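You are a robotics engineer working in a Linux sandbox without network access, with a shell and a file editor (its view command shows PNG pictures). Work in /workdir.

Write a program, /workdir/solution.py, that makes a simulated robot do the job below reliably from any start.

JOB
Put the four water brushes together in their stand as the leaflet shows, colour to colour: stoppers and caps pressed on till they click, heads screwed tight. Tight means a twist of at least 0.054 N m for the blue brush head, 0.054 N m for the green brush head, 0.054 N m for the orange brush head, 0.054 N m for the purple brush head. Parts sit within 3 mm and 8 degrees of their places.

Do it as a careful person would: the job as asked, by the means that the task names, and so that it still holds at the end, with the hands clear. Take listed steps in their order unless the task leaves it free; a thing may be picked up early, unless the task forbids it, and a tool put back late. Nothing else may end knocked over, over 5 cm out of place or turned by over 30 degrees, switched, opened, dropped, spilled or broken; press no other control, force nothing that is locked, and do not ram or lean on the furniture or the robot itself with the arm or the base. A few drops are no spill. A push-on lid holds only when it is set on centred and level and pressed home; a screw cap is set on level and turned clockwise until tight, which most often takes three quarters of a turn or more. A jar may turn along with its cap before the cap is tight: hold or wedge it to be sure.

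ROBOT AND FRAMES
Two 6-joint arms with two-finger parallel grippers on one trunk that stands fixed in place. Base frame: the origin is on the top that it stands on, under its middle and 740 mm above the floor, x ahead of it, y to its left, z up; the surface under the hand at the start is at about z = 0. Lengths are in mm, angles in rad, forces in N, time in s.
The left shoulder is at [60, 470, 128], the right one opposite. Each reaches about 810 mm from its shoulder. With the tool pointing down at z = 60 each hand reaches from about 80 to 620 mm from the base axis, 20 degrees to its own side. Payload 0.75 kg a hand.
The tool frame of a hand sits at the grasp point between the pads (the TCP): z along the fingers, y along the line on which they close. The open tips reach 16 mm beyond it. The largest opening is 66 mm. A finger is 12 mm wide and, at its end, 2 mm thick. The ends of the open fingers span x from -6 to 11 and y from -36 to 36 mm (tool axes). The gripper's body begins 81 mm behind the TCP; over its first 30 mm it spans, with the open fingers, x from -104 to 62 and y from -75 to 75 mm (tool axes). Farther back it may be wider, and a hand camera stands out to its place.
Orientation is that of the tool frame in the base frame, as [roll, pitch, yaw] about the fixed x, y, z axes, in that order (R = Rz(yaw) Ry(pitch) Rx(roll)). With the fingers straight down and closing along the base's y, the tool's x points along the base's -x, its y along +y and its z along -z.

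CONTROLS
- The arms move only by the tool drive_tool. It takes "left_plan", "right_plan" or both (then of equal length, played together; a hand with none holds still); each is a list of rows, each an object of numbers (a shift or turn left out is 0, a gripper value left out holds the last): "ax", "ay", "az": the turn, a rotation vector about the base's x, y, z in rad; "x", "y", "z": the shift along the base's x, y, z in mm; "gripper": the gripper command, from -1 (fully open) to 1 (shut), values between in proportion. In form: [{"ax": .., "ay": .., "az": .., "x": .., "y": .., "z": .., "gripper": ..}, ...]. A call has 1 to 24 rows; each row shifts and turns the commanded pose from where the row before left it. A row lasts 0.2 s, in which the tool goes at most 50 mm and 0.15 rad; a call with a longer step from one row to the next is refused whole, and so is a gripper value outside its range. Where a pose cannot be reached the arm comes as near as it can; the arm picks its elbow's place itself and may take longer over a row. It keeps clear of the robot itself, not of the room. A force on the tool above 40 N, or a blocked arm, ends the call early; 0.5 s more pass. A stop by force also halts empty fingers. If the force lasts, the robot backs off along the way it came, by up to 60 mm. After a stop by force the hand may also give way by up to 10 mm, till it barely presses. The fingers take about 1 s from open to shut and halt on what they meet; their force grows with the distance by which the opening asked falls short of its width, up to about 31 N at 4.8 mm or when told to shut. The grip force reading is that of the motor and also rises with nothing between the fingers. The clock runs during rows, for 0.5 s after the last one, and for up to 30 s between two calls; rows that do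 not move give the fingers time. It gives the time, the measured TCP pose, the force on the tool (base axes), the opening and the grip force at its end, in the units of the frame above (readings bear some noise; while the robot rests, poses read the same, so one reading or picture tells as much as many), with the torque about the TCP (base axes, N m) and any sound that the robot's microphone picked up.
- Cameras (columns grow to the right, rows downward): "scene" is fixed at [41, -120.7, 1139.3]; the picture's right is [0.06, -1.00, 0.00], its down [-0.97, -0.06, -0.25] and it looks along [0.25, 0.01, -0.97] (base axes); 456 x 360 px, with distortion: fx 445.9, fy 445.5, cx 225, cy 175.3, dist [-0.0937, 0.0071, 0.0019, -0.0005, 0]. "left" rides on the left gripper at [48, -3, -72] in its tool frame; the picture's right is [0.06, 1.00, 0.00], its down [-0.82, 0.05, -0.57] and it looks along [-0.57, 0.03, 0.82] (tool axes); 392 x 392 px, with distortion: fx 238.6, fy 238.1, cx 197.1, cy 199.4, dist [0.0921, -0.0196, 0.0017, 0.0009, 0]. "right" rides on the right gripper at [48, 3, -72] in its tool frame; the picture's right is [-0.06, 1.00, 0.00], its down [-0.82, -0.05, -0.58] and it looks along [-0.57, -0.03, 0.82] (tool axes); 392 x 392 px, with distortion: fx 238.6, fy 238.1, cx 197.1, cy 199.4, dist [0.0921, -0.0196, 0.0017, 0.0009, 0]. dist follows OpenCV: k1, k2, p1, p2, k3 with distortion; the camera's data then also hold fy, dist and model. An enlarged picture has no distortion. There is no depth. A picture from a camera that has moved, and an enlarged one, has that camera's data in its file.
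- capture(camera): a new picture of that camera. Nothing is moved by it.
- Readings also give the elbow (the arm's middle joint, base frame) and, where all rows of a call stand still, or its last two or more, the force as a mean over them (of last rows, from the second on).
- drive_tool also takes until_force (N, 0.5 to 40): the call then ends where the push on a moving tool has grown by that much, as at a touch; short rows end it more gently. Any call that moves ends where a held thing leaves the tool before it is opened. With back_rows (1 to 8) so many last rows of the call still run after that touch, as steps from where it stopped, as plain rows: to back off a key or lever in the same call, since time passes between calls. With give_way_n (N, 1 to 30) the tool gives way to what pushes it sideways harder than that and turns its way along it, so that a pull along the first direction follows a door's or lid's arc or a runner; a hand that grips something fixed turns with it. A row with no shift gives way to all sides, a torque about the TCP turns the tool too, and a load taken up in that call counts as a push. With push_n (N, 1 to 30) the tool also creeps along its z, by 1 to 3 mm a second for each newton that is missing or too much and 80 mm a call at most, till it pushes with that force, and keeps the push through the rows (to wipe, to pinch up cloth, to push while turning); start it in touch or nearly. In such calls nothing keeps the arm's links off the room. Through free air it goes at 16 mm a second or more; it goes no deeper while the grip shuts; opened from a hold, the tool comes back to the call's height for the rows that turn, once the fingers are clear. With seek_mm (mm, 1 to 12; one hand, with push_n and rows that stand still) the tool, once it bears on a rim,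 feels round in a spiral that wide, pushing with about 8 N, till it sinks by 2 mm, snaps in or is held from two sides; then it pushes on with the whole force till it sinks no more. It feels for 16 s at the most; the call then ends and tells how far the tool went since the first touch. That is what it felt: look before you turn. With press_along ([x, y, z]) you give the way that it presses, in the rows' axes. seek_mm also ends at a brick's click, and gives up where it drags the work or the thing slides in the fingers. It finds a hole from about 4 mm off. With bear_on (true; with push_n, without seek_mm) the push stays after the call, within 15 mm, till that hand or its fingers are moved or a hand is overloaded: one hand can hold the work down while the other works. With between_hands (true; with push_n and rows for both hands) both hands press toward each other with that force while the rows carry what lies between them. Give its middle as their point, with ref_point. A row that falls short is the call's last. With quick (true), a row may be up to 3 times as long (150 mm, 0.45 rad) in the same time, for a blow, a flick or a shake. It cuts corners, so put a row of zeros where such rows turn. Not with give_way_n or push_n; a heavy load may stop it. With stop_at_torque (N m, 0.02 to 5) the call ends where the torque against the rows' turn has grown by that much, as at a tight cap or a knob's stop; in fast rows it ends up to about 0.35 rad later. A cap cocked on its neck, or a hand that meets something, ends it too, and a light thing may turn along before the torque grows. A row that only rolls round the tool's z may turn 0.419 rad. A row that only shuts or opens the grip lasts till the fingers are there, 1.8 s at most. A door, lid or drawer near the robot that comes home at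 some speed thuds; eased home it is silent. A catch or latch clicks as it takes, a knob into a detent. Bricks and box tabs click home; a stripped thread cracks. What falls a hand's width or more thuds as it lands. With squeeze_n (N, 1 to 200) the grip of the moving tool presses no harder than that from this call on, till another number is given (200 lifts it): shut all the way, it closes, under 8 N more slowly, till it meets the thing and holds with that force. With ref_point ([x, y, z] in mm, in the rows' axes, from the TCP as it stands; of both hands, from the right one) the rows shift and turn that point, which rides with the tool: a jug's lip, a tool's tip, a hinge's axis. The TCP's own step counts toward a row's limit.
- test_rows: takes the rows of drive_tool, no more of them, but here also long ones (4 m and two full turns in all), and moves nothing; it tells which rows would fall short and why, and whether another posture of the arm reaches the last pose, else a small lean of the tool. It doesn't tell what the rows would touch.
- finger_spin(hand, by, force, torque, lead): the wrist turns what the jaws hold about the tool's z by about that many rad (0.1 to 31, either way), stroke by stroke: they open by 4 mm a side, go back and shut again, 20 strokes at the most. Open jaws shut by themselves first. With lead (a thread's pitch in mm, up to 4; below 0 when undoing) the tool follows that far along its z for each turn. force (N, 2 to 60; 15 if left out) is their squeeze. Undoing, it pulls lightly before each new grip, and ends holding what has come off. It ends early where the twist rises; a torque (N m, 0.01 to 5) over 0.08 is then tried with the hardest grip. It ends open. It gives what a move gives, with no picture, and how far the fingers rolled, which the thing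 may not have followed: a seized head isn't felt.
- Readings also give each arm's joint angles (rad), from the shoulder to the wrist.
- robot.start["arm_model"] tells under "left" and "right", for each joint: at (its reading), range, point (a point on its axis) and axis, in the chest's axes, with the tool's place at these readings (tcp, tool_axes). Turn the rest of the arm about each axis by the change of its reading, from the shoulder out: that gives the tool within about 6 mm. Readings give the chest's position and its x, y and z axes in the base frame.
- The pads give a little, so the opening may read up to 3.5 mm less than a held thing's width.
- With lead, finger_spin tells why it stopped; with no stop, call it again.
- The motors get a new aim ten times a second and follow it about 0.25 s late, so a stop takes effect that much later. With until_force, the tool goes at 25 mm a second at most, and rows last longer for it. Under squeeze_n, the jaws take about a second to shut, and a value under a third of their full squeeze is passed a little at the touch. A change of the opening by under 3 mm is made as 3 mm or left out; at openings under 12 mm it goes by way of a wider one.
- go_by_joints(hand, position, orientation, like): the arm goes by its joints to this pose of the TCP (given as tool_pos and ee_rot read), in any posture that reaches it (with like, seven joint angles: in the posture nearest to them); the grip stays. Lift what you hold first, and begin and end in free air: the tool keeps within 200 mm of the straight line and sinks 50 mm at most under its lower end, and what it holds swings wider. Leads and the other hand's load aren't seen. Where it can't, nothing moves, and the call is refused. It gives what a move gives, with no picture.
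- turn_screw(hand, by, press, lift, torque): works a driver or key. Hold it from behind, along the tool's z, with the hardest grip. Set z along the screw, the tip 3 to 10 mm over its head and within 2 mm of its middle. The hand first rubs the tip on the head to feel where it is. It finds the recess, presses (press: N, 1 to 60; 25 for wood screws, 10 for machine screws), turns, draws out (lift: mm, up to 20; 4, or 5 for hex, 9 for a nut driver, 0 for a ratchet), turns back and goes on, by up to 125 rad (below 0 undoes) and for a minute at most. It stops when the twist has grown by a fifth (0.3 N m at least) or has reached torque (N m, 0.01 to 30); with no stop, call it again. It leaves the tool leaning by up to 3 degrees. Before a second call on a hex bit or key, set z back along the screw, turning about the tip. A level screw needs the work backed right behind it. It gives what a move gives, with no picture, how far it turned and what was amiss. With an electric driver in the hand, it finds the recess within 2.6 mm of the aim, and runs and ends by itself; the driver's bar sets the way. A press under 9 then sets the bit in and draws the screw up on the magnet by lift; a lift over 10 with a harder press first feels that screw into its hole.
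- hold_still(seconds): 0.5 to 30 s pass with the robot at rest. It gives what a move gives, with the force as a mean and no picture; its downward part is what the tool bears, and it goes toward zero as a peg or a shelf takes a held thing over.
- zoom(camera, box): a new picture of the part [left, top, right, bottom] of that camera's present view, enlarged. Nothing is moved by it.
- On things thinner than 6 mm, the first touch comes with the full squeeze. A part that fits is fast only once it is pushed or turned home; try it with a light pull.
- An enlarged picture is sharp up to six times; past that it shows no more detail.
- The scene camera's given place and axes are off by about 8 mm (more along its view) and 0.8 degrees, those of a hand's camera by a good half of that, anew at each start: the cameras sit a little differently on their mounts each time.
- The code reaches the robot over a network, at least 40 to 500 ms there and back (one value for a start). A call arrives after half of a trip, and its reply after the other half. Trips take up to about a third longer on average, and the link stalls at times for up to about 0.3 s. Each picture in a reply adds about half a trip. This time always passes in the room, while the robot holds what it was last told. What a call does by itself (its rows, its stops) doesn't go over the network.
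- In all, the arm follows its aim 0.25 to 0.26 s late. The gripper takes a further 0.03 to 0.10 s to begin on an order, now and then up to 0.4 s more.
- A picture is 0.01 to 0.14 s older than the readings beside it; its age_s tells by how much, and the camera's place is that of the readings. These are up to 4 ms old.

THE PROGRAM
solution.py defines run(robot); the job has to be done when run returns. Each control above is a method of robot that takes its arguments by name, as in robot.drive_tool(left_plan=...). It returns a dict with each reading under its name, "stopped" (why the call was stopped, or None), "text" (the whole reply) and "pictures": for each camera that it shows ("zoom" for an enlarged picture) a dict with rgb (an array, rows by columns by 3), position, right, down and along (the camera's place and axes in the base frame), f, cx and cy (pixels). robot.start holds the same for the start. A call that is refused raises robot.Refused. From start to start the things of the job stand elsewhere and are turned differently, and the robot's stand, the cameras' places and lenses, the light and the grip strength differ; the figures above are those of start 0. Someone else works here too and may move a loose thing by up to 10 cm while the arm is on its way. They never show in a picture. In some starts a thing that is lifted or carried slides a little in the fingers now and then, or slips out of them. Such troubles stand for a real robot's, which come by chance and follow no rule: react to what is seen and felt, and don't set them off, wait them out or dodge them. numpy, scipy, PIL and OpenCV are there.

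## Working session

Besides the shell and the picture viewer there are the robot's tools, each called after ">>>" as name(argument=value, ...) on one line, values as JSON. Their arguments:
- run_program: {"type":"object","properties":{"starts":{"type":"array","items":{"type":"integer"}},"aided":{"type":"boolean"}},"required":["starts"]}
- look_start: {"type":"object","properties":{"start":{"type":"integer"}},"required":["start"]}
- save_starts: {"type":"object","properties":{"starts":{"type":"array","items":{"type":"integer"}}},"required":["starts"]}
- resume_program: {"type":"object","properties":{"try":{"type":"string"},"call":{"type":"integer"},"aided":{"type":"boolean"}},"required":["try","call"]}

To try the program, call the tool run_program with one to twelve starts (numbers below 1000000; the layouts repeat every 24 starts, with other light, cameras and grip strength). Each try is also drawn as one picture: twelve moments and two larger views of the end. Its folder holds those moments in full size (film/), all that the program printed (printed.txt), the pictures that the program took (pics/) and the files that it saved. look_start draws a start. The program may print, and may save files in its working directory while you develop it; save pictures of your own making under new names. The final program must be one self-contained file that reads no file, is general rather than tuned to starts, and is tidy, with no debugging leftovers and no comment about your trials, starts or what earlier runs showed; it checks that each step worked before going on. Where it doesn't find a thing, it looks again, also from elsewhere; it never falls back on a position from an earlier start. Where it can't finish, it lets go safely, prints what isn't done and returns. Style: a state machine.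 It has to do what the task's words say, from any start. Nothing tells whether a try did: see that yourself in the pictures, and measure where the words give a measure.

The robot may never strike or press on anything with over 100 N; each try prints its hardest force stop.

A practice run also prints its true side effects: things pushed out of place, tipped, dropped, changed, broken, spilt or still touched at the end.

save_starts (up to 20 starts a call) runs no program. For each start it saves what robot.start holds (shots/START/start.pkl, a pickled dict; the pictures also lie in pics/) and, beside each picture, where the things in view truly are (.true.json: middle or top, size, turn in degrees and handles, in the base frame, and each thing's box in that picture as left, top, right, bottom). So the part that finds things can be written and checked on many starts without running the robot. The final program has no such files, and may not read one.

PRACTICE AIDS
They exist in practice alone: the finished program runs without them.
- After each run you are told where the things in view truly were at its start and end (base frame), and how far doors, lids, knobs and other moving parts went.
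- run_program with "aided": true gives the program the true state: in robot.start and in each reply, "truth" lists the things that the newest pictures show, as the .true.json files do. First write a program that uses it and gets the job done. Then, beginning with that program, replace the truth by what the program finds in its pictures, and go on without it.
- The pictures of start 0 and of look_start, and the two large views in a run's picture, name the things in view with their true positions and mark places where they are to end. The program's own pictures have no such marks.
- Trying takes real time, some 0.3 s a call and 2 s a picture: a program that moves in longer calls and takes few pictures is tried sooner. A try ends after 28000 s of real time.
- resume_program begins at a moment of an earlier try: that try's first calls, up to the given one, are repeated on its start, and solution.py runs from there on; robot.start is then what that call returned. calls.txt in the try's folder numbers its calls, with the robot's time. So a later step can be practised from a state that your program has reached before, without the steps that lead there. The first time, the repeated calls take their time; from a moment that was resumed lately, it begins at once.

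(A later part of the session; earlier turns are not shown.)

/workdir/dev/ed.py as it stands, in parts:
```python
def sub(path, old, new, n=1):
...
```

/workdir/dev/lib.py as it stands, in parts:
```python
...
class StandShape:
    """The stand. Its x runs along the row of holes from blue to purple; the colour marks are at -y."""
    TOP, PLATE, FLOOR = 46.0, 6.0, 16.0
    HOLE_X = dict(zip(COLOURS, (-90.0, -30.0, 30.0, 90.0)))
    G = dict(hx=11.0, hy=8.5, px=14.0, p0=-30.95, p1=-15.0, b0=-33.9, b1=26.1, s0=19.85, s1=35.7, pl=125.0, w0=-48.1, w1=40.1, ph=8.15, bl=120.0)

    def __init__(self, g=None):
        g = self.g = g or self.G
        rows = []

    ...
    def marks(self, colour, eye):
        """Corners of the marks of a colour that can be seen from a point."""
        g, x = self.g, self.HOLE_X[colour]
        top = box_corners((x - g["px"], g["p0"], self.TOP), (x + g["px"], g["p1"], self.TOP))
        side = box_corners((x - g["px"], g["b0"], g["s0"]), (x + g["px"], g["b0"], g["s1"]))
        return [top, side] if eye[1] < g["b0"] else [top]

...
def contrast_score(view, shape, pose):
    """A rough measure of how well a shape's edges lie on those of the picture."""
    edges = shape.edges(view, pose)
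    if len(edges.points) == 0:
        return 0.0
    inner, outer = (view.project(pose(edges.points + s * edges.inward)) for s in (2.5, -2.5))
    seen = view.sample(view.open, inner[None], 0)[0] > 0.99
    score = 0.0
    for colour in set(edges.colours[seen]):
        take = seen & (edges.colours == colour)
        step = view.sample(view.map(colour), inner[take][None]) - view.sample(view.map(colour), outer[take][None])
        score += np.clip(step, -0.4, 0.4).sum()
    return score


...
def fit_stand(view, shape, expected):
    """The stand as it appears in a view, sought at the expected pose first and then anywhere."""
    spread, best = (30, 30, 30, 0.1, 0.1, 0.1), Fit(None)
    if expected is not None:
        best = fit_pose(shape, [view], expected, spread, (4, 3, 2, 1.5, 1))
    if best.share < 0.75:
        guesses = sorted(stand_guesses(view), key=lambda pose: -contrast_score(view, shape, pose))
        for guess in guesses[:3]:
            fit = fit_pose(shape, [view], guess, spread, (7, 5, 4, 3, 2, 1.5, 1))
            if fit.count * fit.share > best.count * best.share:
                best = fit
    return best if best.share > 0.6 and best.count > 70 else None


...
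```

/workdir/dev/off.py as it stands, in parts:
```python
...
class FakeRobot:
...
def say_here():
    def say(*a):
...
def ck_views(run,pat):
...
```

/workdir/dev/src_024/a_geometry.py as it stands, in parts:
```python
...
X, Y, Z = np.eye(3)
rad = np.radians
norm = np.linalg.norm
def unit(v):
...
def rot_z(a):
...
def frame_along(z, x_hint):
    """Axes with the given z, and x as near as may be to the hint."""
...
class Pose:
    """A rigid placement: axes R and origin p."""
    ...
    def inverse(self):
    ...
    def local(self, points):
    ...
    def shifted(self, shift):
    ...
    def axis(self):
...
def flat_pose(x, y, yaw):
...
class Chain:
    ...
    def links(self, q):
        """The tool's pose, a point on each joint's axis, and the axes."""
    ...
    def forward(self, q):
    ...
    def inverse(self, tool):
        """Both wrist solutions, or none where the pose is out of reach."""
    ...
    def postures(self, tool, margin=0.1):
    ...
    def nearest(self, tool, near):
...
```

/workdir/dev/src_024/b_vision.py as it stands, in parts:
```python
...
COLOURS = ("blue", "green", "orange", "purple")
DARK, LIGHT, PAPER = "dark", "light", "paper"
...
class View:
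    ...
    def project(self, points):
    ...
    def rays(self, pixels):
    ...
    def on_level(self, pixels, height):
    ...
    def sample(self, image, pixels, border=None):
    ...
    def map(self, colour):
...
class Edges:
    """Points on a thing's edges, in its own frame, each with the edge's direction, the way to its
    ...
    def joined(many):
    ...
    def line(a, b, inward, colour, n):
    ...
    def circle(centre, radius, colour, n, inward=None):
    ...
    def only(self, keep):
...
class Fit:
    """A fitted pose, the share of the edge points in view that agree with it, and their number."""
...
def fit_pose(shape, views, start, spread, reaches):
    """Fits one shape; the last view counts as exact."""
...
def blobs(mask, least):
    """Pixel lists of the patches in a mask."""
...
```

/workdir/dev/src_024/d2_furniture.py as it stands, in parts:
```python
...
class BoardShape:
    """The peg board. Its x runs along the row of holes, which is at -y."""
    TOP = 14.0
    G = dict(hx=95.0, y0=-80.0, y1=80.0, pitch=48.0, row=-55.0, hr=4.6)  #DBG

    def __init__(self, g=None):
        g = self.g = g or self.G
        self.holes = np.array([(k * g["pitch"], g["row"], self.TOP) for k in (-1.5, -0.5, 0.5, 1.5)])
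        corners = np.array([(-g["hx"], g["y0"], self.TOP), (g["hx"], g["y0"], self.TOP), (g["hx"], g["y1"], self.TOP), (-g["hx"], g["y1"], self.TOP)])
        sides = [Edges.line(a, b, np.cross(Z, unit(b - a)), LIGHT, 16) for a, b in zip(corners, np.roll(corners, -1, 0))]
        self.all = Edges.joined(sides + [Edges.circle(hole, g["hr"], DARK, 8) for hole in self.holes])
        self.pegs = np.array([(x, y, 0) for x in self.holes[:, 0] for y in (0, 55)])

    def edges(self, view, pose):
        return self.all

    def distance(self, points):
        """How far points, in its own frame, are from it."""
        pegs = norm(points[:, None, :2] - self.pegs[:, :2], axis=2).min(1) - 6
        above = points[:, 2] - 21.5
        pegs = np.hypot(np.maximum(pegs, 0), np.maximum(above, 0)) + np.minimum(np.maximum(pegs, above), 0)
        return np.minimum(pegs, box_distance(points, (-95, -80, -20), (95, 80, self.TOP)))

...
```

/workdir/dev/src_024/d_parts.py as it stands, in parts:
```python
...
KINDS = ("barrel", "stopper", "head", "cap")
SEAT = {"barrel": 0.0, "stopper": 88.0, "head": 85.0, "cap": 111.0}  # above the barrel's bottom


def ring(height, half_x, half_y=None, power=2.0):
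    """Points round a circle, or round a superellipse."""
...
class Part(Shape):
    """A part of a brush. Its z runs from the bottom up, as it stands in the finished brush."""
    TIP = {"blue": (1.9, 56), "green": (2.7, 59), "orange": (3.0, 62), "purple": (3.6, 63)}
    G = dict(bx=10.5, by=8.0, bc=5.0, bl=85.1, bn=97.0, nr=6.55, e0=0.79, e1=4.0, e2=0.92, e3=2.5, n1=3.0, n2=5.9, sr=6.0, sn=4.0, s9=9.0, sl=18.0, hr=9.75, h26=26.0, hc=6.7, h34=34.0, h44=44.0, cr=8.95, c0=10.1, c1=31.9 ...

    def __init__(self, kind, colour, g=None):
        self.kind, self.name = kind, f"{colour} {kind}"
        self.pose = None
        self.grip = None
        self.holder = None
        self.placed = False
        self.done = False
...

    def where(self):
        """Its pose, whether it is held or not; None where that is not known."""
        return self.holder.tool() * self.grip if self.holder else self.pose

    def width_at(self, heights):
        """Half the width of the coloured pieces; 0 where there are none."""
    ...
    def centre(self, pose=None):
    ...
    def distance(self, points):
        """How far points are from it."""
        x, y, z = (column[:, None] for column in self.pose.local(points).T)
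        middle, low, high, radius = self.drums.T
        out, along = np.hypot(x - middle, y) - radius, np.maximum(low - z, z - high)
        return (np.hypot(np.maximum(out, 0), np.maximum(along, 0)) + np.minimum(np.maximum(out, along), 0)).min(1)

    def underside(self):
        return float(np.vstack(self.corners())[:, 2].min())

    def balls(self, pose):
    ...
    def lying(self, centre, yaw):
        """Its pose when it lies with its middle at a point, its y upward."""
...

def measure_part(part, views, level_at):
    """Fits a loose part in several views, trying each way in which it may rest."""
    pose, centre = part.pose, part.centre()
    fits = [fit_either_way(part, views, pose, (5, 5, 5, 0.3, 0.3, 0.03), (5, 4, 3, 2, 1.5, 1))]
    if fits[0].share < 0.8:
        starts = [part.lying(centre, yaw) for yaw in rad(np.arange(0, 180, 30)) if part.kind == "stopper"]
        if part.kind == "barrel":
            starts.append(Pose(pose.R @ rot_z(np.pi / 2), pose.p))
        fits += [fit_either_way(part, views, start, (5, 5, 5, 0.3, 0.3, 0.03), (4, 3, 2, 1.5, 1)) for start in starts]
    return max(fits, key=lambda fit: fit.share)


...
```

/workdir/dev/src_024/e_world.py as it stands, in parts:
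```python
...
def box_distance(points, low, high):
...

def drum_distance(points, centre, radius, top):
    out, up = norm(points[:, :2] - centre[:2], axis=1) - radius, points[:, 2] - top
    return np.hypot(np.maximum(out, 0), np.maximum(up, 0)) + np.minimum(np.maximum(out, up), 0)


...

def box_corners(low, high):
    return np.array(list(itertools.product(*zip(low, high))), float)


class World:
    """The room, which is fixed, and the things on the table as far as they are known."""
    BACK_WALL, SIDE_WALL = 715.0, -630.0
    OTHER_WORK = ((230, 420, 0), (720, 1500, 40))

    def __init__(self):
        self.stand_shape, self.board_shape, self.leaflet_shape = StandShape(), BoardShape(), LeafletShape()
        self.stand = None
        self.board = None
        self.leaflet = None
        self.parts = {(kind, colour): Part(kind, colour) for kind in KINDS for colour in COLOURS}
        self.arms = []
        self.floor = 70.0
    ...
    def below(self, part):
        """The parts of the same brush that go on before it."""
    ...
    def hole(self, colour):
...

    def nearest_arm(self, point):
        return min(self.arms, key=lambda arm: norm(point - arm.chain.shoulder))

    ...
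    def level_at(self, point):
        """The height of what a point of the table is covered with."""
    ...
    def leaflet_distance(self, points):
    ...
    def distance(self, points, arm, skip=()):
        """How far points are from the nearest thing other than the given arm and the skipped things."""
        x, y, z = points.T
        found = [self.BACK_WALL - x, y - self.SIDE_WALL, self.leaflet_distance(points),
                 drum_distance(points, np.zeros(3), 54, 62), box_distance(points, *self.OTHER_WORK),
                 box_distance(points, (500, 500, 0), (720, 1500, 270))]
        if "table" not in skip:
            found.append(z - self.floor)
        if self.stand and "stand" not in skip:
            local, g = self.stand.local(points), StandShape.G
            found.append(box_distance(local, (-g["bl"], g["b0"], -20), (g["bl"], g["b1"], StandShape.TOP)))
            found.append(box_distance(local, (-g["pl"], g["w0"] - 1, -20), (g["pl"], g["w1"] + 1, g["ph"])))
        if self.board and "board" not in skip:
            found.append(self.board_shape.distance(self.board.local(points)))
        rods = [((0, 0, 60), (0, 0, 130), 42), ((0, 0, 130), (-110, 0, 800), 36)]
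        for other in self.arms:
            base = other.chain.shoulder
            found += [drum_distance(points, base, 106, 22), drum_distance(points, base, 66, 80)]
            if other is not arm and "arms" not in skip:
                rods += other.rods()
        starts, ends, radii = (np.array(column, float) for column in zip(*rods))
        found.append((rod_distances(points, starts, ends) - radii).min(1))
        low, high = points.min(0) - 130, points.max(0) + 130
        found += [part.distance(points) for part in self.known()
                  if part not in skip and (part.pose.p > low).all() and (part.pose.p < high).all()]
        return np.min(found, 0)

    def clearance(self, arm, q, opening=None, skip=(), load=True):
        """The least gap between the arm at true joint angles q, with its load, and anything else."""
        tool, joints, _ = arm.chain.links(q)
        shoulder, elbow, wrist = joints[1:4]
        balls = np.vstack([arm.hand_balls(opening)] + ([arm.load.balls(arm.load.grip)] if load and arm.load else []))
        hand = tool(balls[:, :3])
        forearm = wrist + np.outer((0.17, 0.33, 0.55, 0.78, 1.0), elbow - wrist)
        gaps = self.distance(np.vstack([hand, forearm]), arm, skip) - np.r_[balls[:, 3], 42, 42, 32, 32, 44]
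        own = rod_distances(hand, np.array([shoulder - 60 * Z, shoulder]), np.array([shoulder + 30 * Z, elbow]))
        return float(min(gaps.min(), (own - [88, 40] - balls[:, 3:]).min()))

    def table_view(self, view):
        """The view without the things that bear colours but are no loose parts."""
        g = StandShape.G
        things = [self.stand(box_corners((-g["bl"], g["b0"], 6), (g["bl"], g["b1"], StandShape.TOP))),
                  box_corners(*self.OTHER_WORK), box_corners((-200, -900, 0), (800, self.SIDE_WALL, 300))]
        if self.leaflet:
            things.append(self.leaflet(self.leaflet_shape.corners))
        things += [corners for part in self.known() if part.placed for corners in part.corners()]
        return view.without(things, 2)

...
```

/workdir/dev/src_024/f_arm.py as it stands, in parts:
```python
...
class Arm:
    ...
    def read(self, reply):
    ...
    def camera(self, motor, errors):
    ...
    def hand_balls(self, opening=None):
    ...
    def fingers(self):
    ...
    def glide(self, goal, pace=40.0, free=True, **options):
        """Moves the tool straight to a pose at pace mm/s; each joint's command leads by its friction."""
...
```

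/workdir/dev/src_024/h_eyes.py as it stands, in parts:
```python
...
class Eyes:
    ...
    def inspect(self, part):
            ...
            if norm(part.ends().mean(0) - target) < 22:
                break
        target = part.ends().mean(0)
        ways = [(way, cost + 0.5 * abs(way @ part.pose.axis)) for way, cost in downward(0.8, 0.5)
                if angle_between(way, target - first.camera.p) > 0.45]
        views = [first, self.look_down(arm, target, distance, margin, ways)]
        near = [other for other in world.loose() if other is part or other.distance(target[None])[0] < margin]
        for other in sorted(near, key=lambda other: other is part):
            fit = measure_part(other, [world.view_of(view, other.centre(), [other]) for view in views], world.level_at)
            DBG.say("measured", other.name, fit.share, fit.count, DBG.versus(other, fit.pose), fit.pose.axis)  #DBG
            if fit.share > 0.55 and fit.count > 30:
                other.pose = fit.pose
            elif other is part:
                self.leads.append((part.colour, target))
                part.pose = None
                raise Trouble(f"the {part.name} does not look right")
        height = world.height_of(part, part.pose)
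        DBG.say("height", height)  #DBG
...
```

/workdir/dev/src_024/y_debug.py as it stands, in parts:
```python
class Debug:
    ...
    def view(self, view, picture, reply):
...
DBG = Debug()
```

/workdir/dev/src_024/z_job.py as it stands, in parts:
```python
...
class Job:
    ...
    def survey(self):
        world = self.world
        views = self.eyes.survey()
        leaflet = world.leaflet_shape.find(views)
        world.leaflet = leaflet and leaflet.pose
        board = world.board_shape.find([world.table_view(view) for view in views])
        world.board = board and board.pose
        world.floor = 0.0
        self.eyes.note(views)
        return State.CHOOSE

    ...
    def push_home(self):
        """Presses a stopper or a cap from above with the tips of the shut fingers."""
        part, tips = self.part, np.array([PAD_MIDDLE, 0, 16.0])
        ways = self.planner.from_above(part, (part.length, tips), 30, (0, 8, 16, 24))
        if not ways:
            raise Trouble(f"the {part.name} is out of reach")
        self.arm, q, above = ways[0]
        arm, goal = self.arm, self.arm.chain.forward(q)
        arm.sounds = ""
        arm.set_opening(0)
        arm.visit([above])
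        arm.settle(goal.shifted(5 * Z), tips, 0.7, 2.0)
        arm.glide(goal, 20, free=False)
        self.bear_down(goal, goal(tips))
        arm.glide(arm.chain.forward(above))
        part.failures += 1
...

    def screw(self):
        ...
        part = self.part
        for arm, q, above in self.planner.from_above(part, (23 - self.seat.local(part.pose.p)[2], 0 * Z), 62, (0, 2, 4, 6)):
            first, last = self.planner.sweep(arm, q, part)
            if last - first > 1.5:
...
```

View /workdir/my/m.png

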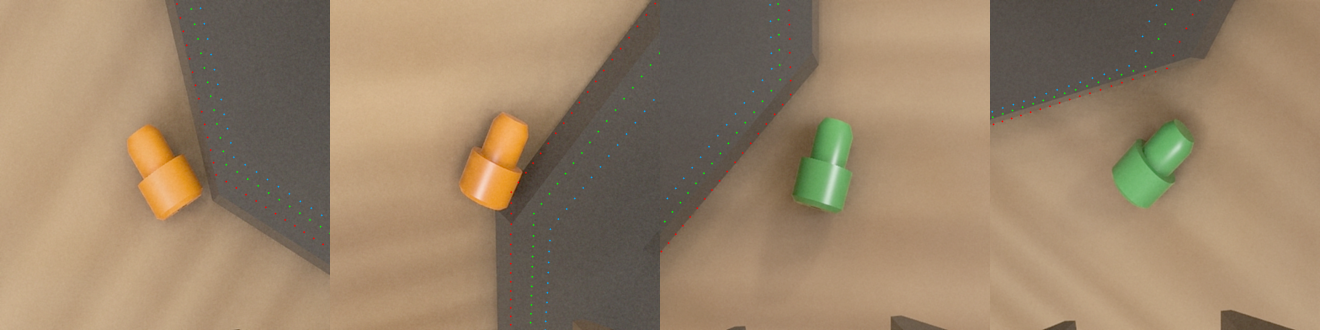

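```bash
cd /workdir/dev; cat > src/c_stand.py <<'E'


# ---------------------------------------------------------------- the stand

def box_corners(low, high):
    return np.array(list(itertools.product(*zip(low, high))), float)


class StandShape:
    """The stand. Its x runs along the row of holes from blue to purple; the colour marks are at -y."""
    TOP, FLOOR = 46.0, 16.0
    HOLE_X = dict(zip(COLOURS, (-90.0, -30.0, 30.0, 90.0)))
    BLOCK = ((-120, -33.9, 0), (120, 26.1, TOP))
    PLATE = ((-125, -48.1, 0), (125, 40.1, 8.15))
    MARK_Y = -23.0

    def __init__(self):
        self.filled = set()
        self.mark_corners = {}
        lines = []

        def rectangle(centre, u, v, colour, facing):
            for a, b, n in ((u, v, 5), (v, u, 4)):
                lines.extend((Edges.line(centre + s * b - a, centre + s * b + a, -s * unit(b), colour, n), facing) for s in (1, -1))
            return np.array([centre + s * u + t * v for s in (1, -1) for t in (1, -1)])

        for colour, x in self.HOLE_X.items():
            rectangle(np.array([x, 0, self.TOP]), 11 * X, 8.5 * Y, DARK, Z)
            count = len(lines)
            self.mark_corners[colour] = [rectangle(np.array([x, self.MARK_Y, self.TOP]), 14 * X, 8 * Y, colour, Z),
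                                         rectangle(np.array([x, self.BLOCK[0][1], 27.8]), 14 * X, 7.9 * Z, colour, -Y)]
            if colour == "orange":  # too like the wood to be measured
                del lines[count:]
        for s, block, plate in zip((-1, 1), self.BLOCK, self.PLATE):
            for y, z, inward in ((block[1], self.PLATE[1][2], s * Y), (plate[1], 0, Z)):
                lines.append((Edges.line((-120, y, z), (120, y, z), inward, DARK, 14), s * Y))
        self.all = Edges.joined([edges for edges, _ in lines])
        self.facing = np.array([facing for edges, facing in lines for _ in edges.points])

    def marks(self, colour, eye):
        """Corners of the marks of a colour that can be seen from a point."""
        return self.mark_corners[colour][:2 if eye[1] < self.BLOCK[0][1] else 1]

    def edges(self, view, pose):
        """The edges that face a camera and that no barrel hides."""
        points = self.all.points
        to_eye = unit(pose.local(view.camera.p) - points)
        keep = ((to_eye * self.facing).sum(1) > 0.15) & (view.camera.local(pose(points))[:, 2] > 25)
        for colour in self.filled:
            offset, flat = self.HOLE_X[colour] * X[:2] - points[:, :2], to_eye[:, :2]
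            along = np.maximum((offset * flat).sum(1) / ((flat ** 2).sum(1) + 1e-9), 0)
            keep &= (norm(offset - along[:, None] * flat, axis=1) > 14.5) | (points[:, 2] + along * to_eye[:, 2] > 150)
        return self.all.only(keep)


def contrast_score(view, shape, pose):
    """A rough measure of how well a shape's edges lie on those of the picture."""
    edges = shape.edges(view, pose)
    if len(edges.points) == 0:
        return 0.0
    inner, outer = (view.project(pose(edges.points + s * edges.inward)) for s in (2.5, -2.5))
    seen = view.sample(view.open, inner[None], 0)[0] > 0.99
    score = 0.0
    for colour in set(edges.colours[seen]):
        take = seen & (edges.colours == colour)
        step = view.sample(view.map(colour), inner[take][None]) - view.sample(view.map(colour), outer[take][None])
        score += np.clip(step, -0.4, 0.4).sum()
    return score


def stand_guesses(view, expected):
    """Poses near the expected one, and those that would put two of the stand's marks on patches in the picture."""
    if expected is not None:
        for x, y, yaw in itertools.product(range(-24, 25, 6), range(-24, 25, 6), (-0.08, 0, 0.08)):
            yield expected * flat_pose(x, y, yaw)
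    marks = {}
    for colour in ("blue", "green", "purple"):
        marks[colour] = []
        for pixels in blobs((view.map(colour) > 0.5) & (view.open > 0.5), 12):
            if view.rays(pixels.mean(0))[2] < -0.3:
                points = view.on_level(pixels, StandShape.TOP)
                if 6 < np.sqrt(points.var(0).sum()) < 15:
                    marks[colour].append(points.mean(0))
    for one, two in itertools.combinations(marks, 2):
        gap = StandShape.HOLE_X[two] - StandShape.HOLE_X[one]
        for a, b in itertools.product(marks[one], marks[two]):
            stretch = norm(b - a) / gap
            if 0.8 < stretch < 1.25:
                middle = view.camera.p + ((a + b) / 2 - view.camera.p) / stretch
                R = rot_z(np.arctan2(*(b - a)[1::-1]))
                yield Pose(R, middle - R @ [StandShape.HOLE_X[one] + gap / 2, StandShape.MARK_Y, StandShape.TOP])


def fit_stand(view, shape, expected):
    """The stand as it appears in a view, sought at the expected pose first and then anywhere."""
    spread, best = (30, 30, 30, 0.1, 0.1, 0.1), Fit(None)
    if expected is not None:
        best = fit_pose(shape, [view], expected, spread, (4, 3, 2, 1.5, 1))
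    if best.share < 0.75:
        guesses = sorted(stand_guesses(view, expected), key=lambda pose: -contrast_score(view, shape, pose))
        for guess in guesses[:4]:
            fit = fit_pose(shape, [view], guess, spread, (7, 5, 4, 3, 2, 1.5, 1))
            if fit.count * fit.share > best.count * best.share:
                best = fit
    return best if best.share > 0.6 and best.count > 70 - 7 * len(shape.filled) else None
E
cat > /tmp/e1.py <<'E'
from ed import sub
sub('d2_','''    TOP = 14.0
    G = dict(hx=95.0, y0=-80.0, y1=80.0, pitch=48.0, row=-55.0, hr=4.6)  #DBG

    def __init__(self, g=None):
        g = self.g = g or self.G
        self.holes = np.array([(k * g["pitch"], g["row"], self.TOP) for k in (-1.5, -0.5, 0.5, 1.5)])
        corners = np.array([(-g["hx"], g["y0"], self.TOP), (g["hx"], g["y0"], self.TOP), (g["hx"], g["y1"], self.TOP), (-g["hx"], g["y1"], self.TOP)])
''','''    TOP = 14.0

    def __init__(self):
        self.holes = np.array([(x, -55, self.TOP) for x in (-72, -24, 24, 72)])
        corners = np.array([(x, y, self.TOP) for x, y in ((-95, -80), (95, -80), (95, 80), (-95, 80))])
''')
sub('d2_','g["hr"]','4.6')
s=open('src/d_parts.py').read()
a=s.index('    G = dict(bx='); b=s.index('    def where(self):')
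s=s[:a]+'''
    def __init__(self, kind, colour):
        self.kind, self.name = kind, f"{colour} {kind}"
        self.pose = self.last_seen = None
        self.holder = self.hold = self.grip = None
        self.placed = self.fastened = self.done = self.in_the_way = False
        self.failures = self.moves = self.pushes = self.doubts = 0
        self.tried = []
        tip, tuft = self.TIP[colour]
        # Convex coloured pieces, as rings.
        pieces = {
            "barrel": [[(0, 8.3, 6.3, 5), (4, 10.5, 8, 5), (82.6, 10.5, 8, 5), (85.1, 9.65, 7.35, 5)],
                       [(85.1, 6.55), (94, 6.55), (97, 5.9)]],
            "stopper": [[(0, 2.9), (2, 4), (9, 4)], [(9, 6), (17, 6), (18, 5)]],
            "head": [[(0, 9.4), (2, 9.75), (24, 9.75), (26, 9.2)], [(26, 6.7), (34, 6.7), (44, tip)]],
            "cap": [[(0, 8.95), (10.1, 8.95)], [(31.9, 8.95), (42.9, 8.95), (45, 7.55)]]}[kind]
        seams = [Edges.circle(z * Z, 8.95, colour, 28, inward) for z, inward in ((10.1, -Z), (31.9, Z)) if kind == "cap"]
        super().__init__(colour, [np.vstack([ring(*r) for r in piece]) for piece in pieces], seams)
        # Solid drums: x of the axis, bottom, top, radius.
        self.drums = np.array({"barrel": [(2.6, 0, 85, 8.6), (-2.6, 0, 85, 8.6), (0, 85, 97, 6.6)],
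                               "stopper": [(0, 0, 9, 4), (0, 9, 18, 6)],
                               "head": [(0, 0, 26, 9.75), (0, 26, 39, 6.7), (0, 39, tuft, tip + 0.5)],
                               "cap": [(0, 0, 45, 9)]}[kind], float)
        self.length = self.drums[:, 2].max()
        self.radius = {"barrel": 10.5, "stopper": 6.0, "head": 9.75, "cap": 9.0}[kind]
        self.middle = {"barrel": 44.0, "stopper": 12.0, "head": 15.0, "cap": 23.0}[kind]

'''+s[b:]
s=s.replace('def measure_part(part, views, level_at):','def measure_part(part, views):')
s=s.replace('''SEAT = {"barrel": 0.0, "stopper": 88.0, "head": 85.0, "cap": 111.0}  # above the barrel's bottom
''','''SEAT = {"barrel": 0.0, "stopper": 88.0, "head": 85.0, "cap": 111.0}  # above the barrel's bottom
ENTRY = {"barrel": 30.0, "stopper": 9.0, "head": 21.0, "cap": 37.0}  # how far a part goes in from first overlap
''')
open('src/d_parts.py','w').write(s)
sub('h_eyes','for view in views], world.level_at)\n            DBG.say("measured"','for view in views])\n            DBG.say("measured"')

# world
sub('e_world','''def drum_distance(points, centre, radius, top):
    out, up = norm(points[:, :2] - centre[:2], axis=1) - radius, points[:, 2] - top
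    return np.hypot(np.maximum(out, 0), np.maximum(up, 0)) + np.minimum(np.maximum(out, up), 0)
''','''def prism_distance(out, up):
    """The distance from an upright body, given how far points are outside its outline and above its top."""
    return np.hypot(np.maximum(out, 0), np.maximum(up, 0)) + np.minimum(np.maximum(out, up), 0)
''')
sub('e_world','''def box_corners(low, high):
    return np.array(list(itertools.product(*zip(low, high))), float)


''','')
sub('e_world','''    BACK_WALL, SIDE_WALL = 715.0, -630.0
    OTHER_WORK = ((230, 420, 0), (720, 1500, 40))
''','''    BACK_WALL, SIDE_WALL = 665.0, -612.0
    OTHER_WORK = (((230, 378, 0), (720, 1500, 40)), ((450, 450, 0), (720, 1500, 270)))
''')
sub('e_world','''        if part.kind == "barrel":
            return self.hole(part.colour)
        return self.parts["barrel", part.colour].pose * Pose(p=SEAT[part.kind] * Z)
''','''        barrel = self.parts["barrel", part.colour]
        base = barrel.pose if barrel.placed and barrel is not part else self.hole(part.colour)
        return base * Pose(p=SEAT[part.kind] * Z)
''')
s=open('src/e_world.py').read()
a=s.index('        found = [self.BACK_WALL - x'); b=s.index('        starts, ends, radii = ')
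s=s[:a]+'''        back = max(self.BACK_WALL, self.leaflet(self.leaflet_shape.corners)[:, 0].max() if self.leaflet else 0)
        found = [back - x, y - self.SIDE_WALL, self.leaflet_distance(points), prism_distance(np.hypot(x, y) - 54, z - 62)]
        found += [box_distance(points, *box) for box in self.OTHER_WORK]
        if "table" not in skip:
            found.append(z - self.floor)
        if self.stand and "stand" not in skip:
            found += [box_distance(self.stand.local(points), low - 20 * Z, high) for low, high in (StandShape.BLOCK, StandShape.PLATE)]
        if self.board and "board" not in skip:
            found.append(self.board_shape.distance(self.board.local(points)))
        rods = [((0, 0, 60), (0, 0, 130), 42), ((0, 0, 130), (-110, 0, 800), 36)]
        for other in self.arms:
            u, v = np.abs(points - other.chain.shoulder)[:, :2].T
            plate = np.maximum(np.maximum(u, v) - 103, (u + v) / np.sqrt(2) - 99.5)
            found += [prism_distance(plate, z - 12), prism_distance(np.hypot(u, v) - 66, z - 80)]
            if other is not arm and "arms" not in skip:
                rods += other.rods()
'''+s[b:]
open('src/e_world.py','w').write(s)
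sub('e_world','''        tool, joints, _ = arm.chain.links(q)
''','''        tool, joints, axes = arm.chain.links(q)
''')
sub('e_world','''        gaps = self.distance(np.vstack([hand, forearm]), arm, skip) - np.r_[balls[:, 3], 42, 42, 32, 32, 44]
''','''        upper = shoulder + np.outer((0.65, 1.0), 0.962 * (elbow - shoulder) - 0.191 * np.cross(axes[1], elbow - shoulder))
        gaps = self.distance(np.vstack([hand, forearm, upper]), arm, skip) - np.r_[balls[:, 3], 42, 42, 32, 32, 44, 32, 32]
''')
sub('e_world','''        g = StandShape.G
        things = [self.stand(box_corners((-g["bl"], g["b0"], 6), (g["bl"], g["b1"], StandShape.TOP))),
                  box_corners(*self.OTHER_WORK), box_corners((-200, -900, 0), (800, self.SIDE_WALL, 300))]
''','''        things = [self.stand(box_corners(StandShape.BLOCK[0] + 6 * Z, StandShape.BLOCK[1])),
                  box_corners((230, 420, 0), (720, 1500, 40)), box_corners((-200, -900, 0), (800, self.SIDE_WALL, 300))]
''')
sub('e_world','''    def nearest_arm(self, point):''','''    def neighbours(self, part, within):
        """The loose parts that lie near one, the nearest first."""
        balls = part.balls(part.pose)
        gaps = {other: (other.distance(balls[:, :3]) - balls[:, 3]).min() for other in self.loose() if other is not part}
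        return sorted((other for other in gaps if gaps[other] < within), key=gaps.get)

    def nearest_arm(self, point):''')
sub('d2_','''        pegs = norm(points[:, None, :2] - self.pegs[:, :2], axis=2).min(1) - 6
        above = points[:, 2] - 21.5
        pegs = np.hypot(np.maximum(pegs, 0), np.maximum(above, 0)) + np.minimum(np.maximum(pegs, above), 0)
''','''        pegs = prism_distance(norm(points[:, None, :2] - self.pegs[:, :2], axis=2).min(1) - 6, points[:, 2] - 21.5)
''')
sub('d_parts','''        out, along = np.hypot(x - middle, y) - radius, np.maximum(low - z, z - high)
        return (np.hypot(np.maximum(out, 0), np.maximum(along, 0)) + np.minimum(np.maximum(out, along), 0)).min(1)

    def underside(self):
        return float(np.vstack(self.corners())[:, 2].min())
''','''        return prism_distance(np.hypot(x - middle, y) - radius, np.maximum(low - z, z - high)).min(1)
''')
E
PYTHONPATH=. python3 /tmp/e1.py
cat > src/g_plans.py <<'E'


# ---------------------------------------------------------------- planning how to hold and set a part

PAD_MIDDLE = 2.5
HOVER = 45.0
DROP = 4.0


class Hold:
    """A way of holding a part.

    height: where on the part the pads are. tilt: by how much the fingers point down when the part is upright.
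    side: 1 with the camera below the fingers then, -1 with the camera above.
    way: the fingers close across the part, across a barrel's narrow way, or from end to end.
    """
    SETTING_HEIGHTS = {"barrel": (50, 62, 74), "stopper": (16,), "head": (15, 20), "cap": (28, 37)}
    SETTING_TILTS = ((1, 30, 0.0), (1, 22, 0.3), (1, 12, 0.9), (1, 2, 1.6), (-1, 44, 1.2), (-1, 30, 1.8), (-1, 15, 2.4),
                     (1, 60, 1.0), (1, 90, 1.2))
    MOVING_HEIGHTS = {"barrel": (44, 62, 26, 76, 12), "stopper": (13.5, 3), "head": (15, 20, 7, 32.5), "cap": (23, 37, 8)}

    def __init__(self, part, height, tilt, side, way, cost):
        self.part, self.height, self.tilt, self.side, self.way, self.cost = part, height, tilt, side, way, cost
        across = 2 * (float(part.width_at(np.array(float(height)))) or part.radius)
        self.width = {"across": across, "narrow": 16.0, "endwise": part.length}[way]

    @classmethod
    def every(cls, part, heights, tilts):
        ways = ("across", "narrow") if part.kind == "barrel" else ("across",)
        return [cls(part, height, rad(tilt), side, way, cost + 0.4 * k)
                for k, height in enumerate(heights[part.kind]) for side, tilt, cost in tilts for way in ways]

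    @classmethod
    def for_setting(cls, part):
        """Holds from which a part can be put in its place."""
        return sorted(cls.every(part, cls.SETTING_HEIGHTS, cls.SETTING_TILTS), key=lambda hold: hold.cost)

    @classmethod
    def for_moving(cls, part):
        """Holds that are good enough for laying a part elsewhere."""
        holds = cls.every(part, cls.MOVING_HEIGHTS, [(side, tilt, abs(tilt) / 30) for side in (1, -1) for tilt in range(-45, 46, 15)])
        if part.kind in ("stopper", "cap"):
            holds += [cls(part, part.length / 2, 0.0, side, "endwise", 0.6) for side in (1, -1)]
        return sorted(holds, key=lambda hold: hold.cost)

    def grip(self, depth):
        """The part's pose in the tool frame, with the pads' middle at a depth along the fingers."""
        if self.way == "endwise":
            R = frame_along(self.side * Y, X)
        else:
            R = frame_along([-self.side * np.cos(self.tilt), 0, -np.sin(self.tilt)], Y) @ rot_z(np.pi / 2 * (self.way == "narrow"))
        return Pose(R, np.array([PAD_MIDDLE, 0, depth]) - self.height * R[:, 2])


class Take:
    """A planned grasp: the arm, the hold, the posture at the part and the one above it."""

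    def __init__(self, arm, hold, pose, grip, opening, posture, above, cost):
        self.arm, self.hold, self.pose, self.grip, self.opening = arm, hold, pose, grip, opening
        self.posture, self.above, self.cost = posture, above, cost
        self.direct = False


def spun(pose, angle):
    return Pose(pose.R @ rot_z(angle), pose.p)


def awkwardness(arm, q, tried=()):
    """A cost for postures in which the arm moves badly (wrist or elbow straight, joints near their ends) or was tried before."""
    return (4 * max(0, 0.55 - abs(q[4])) + 3 * max(0, 0.8 - q[2]) + 3 * max(0, 0.35 - arm.chain.room(q))
            + 0.1 * abs(q[3]) + 0.3 * (q[4] < 0)
            + 2.5 * sum(other is arm and np.abs(before - q).max() < 0.2 for other, before in tried))


def postures_with_lift(arm, tool, lift):
    """Pairs of postures at a pose and a shift away from it, between which the arm can glide."""
    for q in arm.chain.postures(tool, 0.12):
        away = arm.chain.nearest(tool.shifted(lift), q)
        if away is not None and arm.chain.room(away) > 0.08 and away[2] > 0.36:
            if min(abs(q[4]), abs(away[4])) > 0.22 and np.abs(away - q).max() < 0.6:
                yield q, away


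class Planner:
    NO_WAY = 20.0

    def __init__(self, world):
        self.world = world

    @staticmethod
    def spins(part, pose):
        """Turns about the part's axis from which the fingers may come, each with a cost."""
        if part.kind == "barrel":
            return [(0.0, 0.0), (np.pi, 0.0)]
        if abs(pose.axis[2]) > 0.75:
            return [(a, 0.0) for a in rad(np.arange(0, 360, 30))]
        level = np.arctan2(-pose.R[2, 0], pose.R[2, 1])
        return [(level + half + rad(lean), abs(lean) / 25) for lean in (0, 12, -12, 24, -24, 36, -36, 48, -48) for half in (0, np.pi)]

    def take(self, arm, hold, pose):
        """The best way in which an arm can get a hold on a part that has a pose, or None."""
        world, part, best = self.world, hold.part, None
        loose = world.loose()
        support = world.floor + world.level_at(pose(hold.height * Z))
        for spin, cost in self.spins(part, pose):
            if best and best.cost < hold.cost + cost + 0.1:
                break
            tool = spun(pose, spin) * hold.grip(0).inverse()
            if tool.axis[2] > -0.6:
                continue
            for opening, cramp, least in ((hold.width + 9, 0.0, 6.0), (hold.width + 4.5, 0.6, 6.0), (hold.width + 4.5, 1.2, 12.5)):
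                tips = tool([(x, y * (opening / 2 + 1), 16) for x in (-1.5, 6.5) for y in (1, -1)])
                depth = max(least, (support + 1.3 - tips[:, 2].min()) / -tool.axis[2])
                if depth > 13.6 or (best and best.cost < hold.cost + cost + cramp):
                    continue
                for q, above in postures_with_lift(arm, tool.shifted(-depth * tool.axis), HOVER * Z):
                    if world.clearance(arm, q, opening, [part, "arms", *loose], False) < 0.2:
                        continue
                    gap = world.clearance(arm, q, opening, [part, "arms", "table", "board"], False)
                    total = hold.cost + cost + cramp + awkwardness(arm, q, part.tried) + 0.25 * max(0, 3 - gap) + 2.5 * max(0, -gap)
                    if gap > -3 and (not best or total < best.cost) and world.clearance(arm, above, opening, [part, "arms"], False) > 10:
                        best = Take(arm, hold, spun(pose, spin), hold.grip(depth), opening, q, above, total)
        return best

    def settings(self, arm, part, grip):
        """(cost, posture at the seat, posture above it) for setting a held part in its place, the best first."""
        world, found = self.world, []
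        seat = world.seat(part)
        opening = 2 * part.radius + 8
        skip = [part, "arms", *world.below(part)]
        for angle in rad(np.arange(0, 360, 180 if part.kind == "barrel" else 15)):
            tool = spun(seat, angle) * grip.inverse()
            rest = DROP * (part.kind == "barrel")
            for q, above in postures_with_lift(arm, tool.shifted(rest * Z), (ENTRY[part.kind] - rest + 35) * Z):
                found.append((awkwardness(arm, q, part.tried) + awkwardness(arm, above), q, above))
        clear = []
        for cost, q, above in sorted(found, key=lambda item: item[0]):
            if clear and cost > clear[0][0]:
                break
            gap = world.clearance(arm, q, opening, skip, False)
            if gap > 2 and world.clearance(arm, above, opening, skip, False) > 12:
                clear = sorted(clear + [(cost + 0.08 * max(0, 12 - gap), q, above)], key=lambda item: item[0])
        return clear

    def direct(self, part, pose, known):
        """The best grasp from which a part can go straight to its place, or None; known keeps the costs of setting."""
        best = None
        for (k, hold), arm in itertools.product(enumerate(Hold.for_setting(part)), self.world.arms):
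            least = best.cost if best else self.NO_WAY
            if hold.cost + known.get((k, arm), 0) < least and (take := self.take(arm, hold, pose)):
                if (k, arm) not in known:
                    known[k, arm] = min([s[0] for s in self.settings(arm, part, hold.grip(11))], default=np.inf)
                take.cost, take.direct = take.cost + known[k, arm], True
                best = take if take.cost < least else best
        return best

    def indirect(self, part):
        """The best grasp for laying a part elsewhere, or None; its cost is that of the grasp that is to follow."""
        takes, known = [], {}
        for hold, arm in itertools.product(Hold.for_moving(part), self.world.arms):
            if sum(take.cost < hold.cost for take in takes) < 5 and (take := self.take(arm, hold, part.pose)):
                takes.append(take)
        best = None
        for take in sorted(takes, key=lambda take: take.cost)[:5]:
            laying, take.cost = self.aside(take.arm, part, take.grip, part.centre(), known)
            if laying and (not best or take.cost < best.cost - 1):
                best = take
            if best and best.cost < 4:
                break
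        return best

    def grasp(self, part):
        """The grasp to use for a loose part, or None."""
        direct = None if part.in_the_way else self.direct(part, part.pose, {})
        if direct and direct.cost < 4.5 + 2 * part.moves:
            return direct
        indirect = self.indirect(part)
        return indirect if indirect and (not direct or indirect.cost < direct.cost - 1) else direct

    def free_spots(self, part, near):
        """Places on the table with room for a part, the nearest first."""
        spots = np.array(list(itertools.product(np.arange(130, 500, 36.0), np.arange(-420, 341, 36.0), [8.0])))
        room = self.world.distance(spots, None, [part, "table", "arms"])
        cost = norm(spots - near, axis=1) / 150 + np.maximum(0, 110 - room) / 25 + np.abs(spots[:, 0] - 300) / 120
        order = np.argsort(cost)
        return spots[order[room[order] > part.length / 2 + 18]]

    def laying(self, arm, part, grip, spot, yaw):
        """(pose, posture above) for laying a held part down, or None."""
        pose, opening = part.lying(spot, yaw), max(2 * part.radius, abs(grip.axis[1]) * part.length) + 8
        spins = rad(np.arange(0, 360, 90 if part.kind == "barrel" else 15))
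        tool = min((spun(pose, a) * grip.inverse() for a in spins), key=lambda tool: tool.axis[2])
        balls, underside = arm.hand_balls(opening), np.vstack(part.corners(tool * grip))[:, 2].min()
        lowest = min(underside, (tool(balls[:, :3])[:, 2] - balls[:, 3]).min())
        if underside - lowest > 9:
            return None
        tool = tool.shifted((0.8 - lowest) * Z)
        for q, above in postures_with_lift(arm, tool, HOVER * Z):
            if awkwardness(arm, q, part.tried) < 1.5 and self.world.clearance(arm, q, opening, [part, "arms", "table"], False) > 12:
                return tool * grip, above
        return None

    def aside(self, arm, part, grip, near, known):
        """A way of laying a held part down, or None, and the cost of bringing it from there to its place."""
        best, least = None, np.inf
        for count, spot in enumerate(self.free_spots(part, near)[:140]):
            for yaw in rad(np.arange(0, 360, 45)):
                if laying := self.laying(arm, part, grip, spot, yaw):
                    take = self.direct(part, part.lying(spot, yaw), known)
                    cost = take.cost if take else self.NO_WAY
                    best, least = (laying, cost) if cost < least else (best, least)
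            if least < 2 + 0.1 * count:
                break
        return best, least

    def from_above(self, part, height, point, lift, leans):
        """(arm, posture, posture above) for bringing the tool down along a set part's axis, the best first.

        The given point of the tool is to be at that height on the part. The last joint is left at its middle.
        """
        found, target = [], part.pose(height * Z)
        for arm, lean in itertools.product(self.world.arms, rad(leans)):
            outward = unit((target - arm.chain.shoulder) * [1, 1, 0])
            R = frame_along(np.tan(lean) * outward - part.pose.axis, -outward)
            tool = Pose(R, target - R @ point)
            for q in arm.chain.postures(tool, 0.12):
                for slant in (0, 0.1, 0.2):
                    back = np.tan(lean + slant) * outward
                    above = arm.chain.nearest(Pose(frame_along(back - Z, -outward), tool.p + lift * Z), q)
                    if above is not None and above[2] > 0.36:
                        found.append((awkwardness(arm, q, part.tried) + 12 * lean + 3 * slant, arm, q, above))
                        break
        return [item[1:] for item in sorted(found, key=lambda item: item[0])]

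    def sweep(self, arm, q, part):
        """The widest clear range of the last joint round a head, as turns about the tool's z."""
        angles, skip = np.linspace(-2.6, 2.6, 27), ["arms", part, *self.world.below(part)]
        clear = [self.world.clearance(arm, np.r_[q[:5], a * arm.chain.sign[5]], 28, skip) > -4 for a in angles]
        runs = [[a for a, _ in run] for free, run in itertools.groupby(zip(angles, clear), lambda item: item[1]) if free]
        best = max(runs, key=len, default=[0.0])
        return best[0], best[-1]
E
sed -i 's/(part.length, tips), 30/part.length, tips, 30/; s/(23 - self.seat.local(part.pose.p)\[2\], 0 \* Z), 62/23 - self.seat.local(part.pose.p)[2], 0 * Z, 62/' src/z_job.py
python3 build.py lib; cat > t14.py <<'E'
from off import *
import time
say_here()
for s,c in ((1,'0388'),(2,'0308'),(4,'0372'),(5,'0637'),(11,'0274'),(12,'0334')):
    run=f'024_start{s}'; job,n=ck_views(run,c+'_RECOVER'); p=job.part; w=job.world; t=time.time()
    k=job.planner.grasp(p)
    DBG.say(s,p.name,time.time()-t,*((k.arm.side,k.direct,k.hold.way,k.hold.height,np.degrees(k.hold.tilt),k.hold.side,k.opening,k.cost,k.arm.chain.forward(k.posture).axis,k.grip(k.hold.height*Z),k.posture) if k else ('none',)),[o.name for o in w.neighbours(p,20)])
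E
python3 t14.py
```

```text
1 orange stopper 0.40 right False endwise 9.00 0.00 1 27.00 0.28 [-0.3 -0.5 -0.8] [ 2.5 0. 13.6] [ 1.1 0.1 2.5 0. 1.2 -0. ] []
2 blue stopper 0.33 right False across 3 -30.00 -1 17.00 0.28 [-0.3 0.4 -0.9] [ 2.5 0. 12.9] [0.1 0.8 1.1 0.5 1.5 1. ] []
4 green stopper 0.48 right False endwise 9.00 0.00 -1 27.00 0.24 [-0.2 -0.6 -0.8] [ 2.5 0. 13.3] [ 1.2 0.1 2.5 -0. 1.2 -0.1] []
5 orange head 0.22 right True across 15 22.00 1 24.00 1.82 [ 0.3 -0.3 -0.9] [ 2.5 0. 12.5] [ 0.9 0.3 1.9 -0.5 1.1 -1.1] []
11 blue stopper 0.52 right False across 13.50 -30.00 -1 21.00 0.22 [-0.3 0.3 -0.9] [ 2.5 0. 12.4] [-0.1 -0.1 2.6 0.4 1. 0.5] []
12 orange stopper 0.42 right False across 3 0.00 -1 17.00 0.26 [-0.2 0. -1. ] [ 2.5 0. 13.2] [0.3 0.5 1.5 0.1 1.3 1.9] ['blue head']
```

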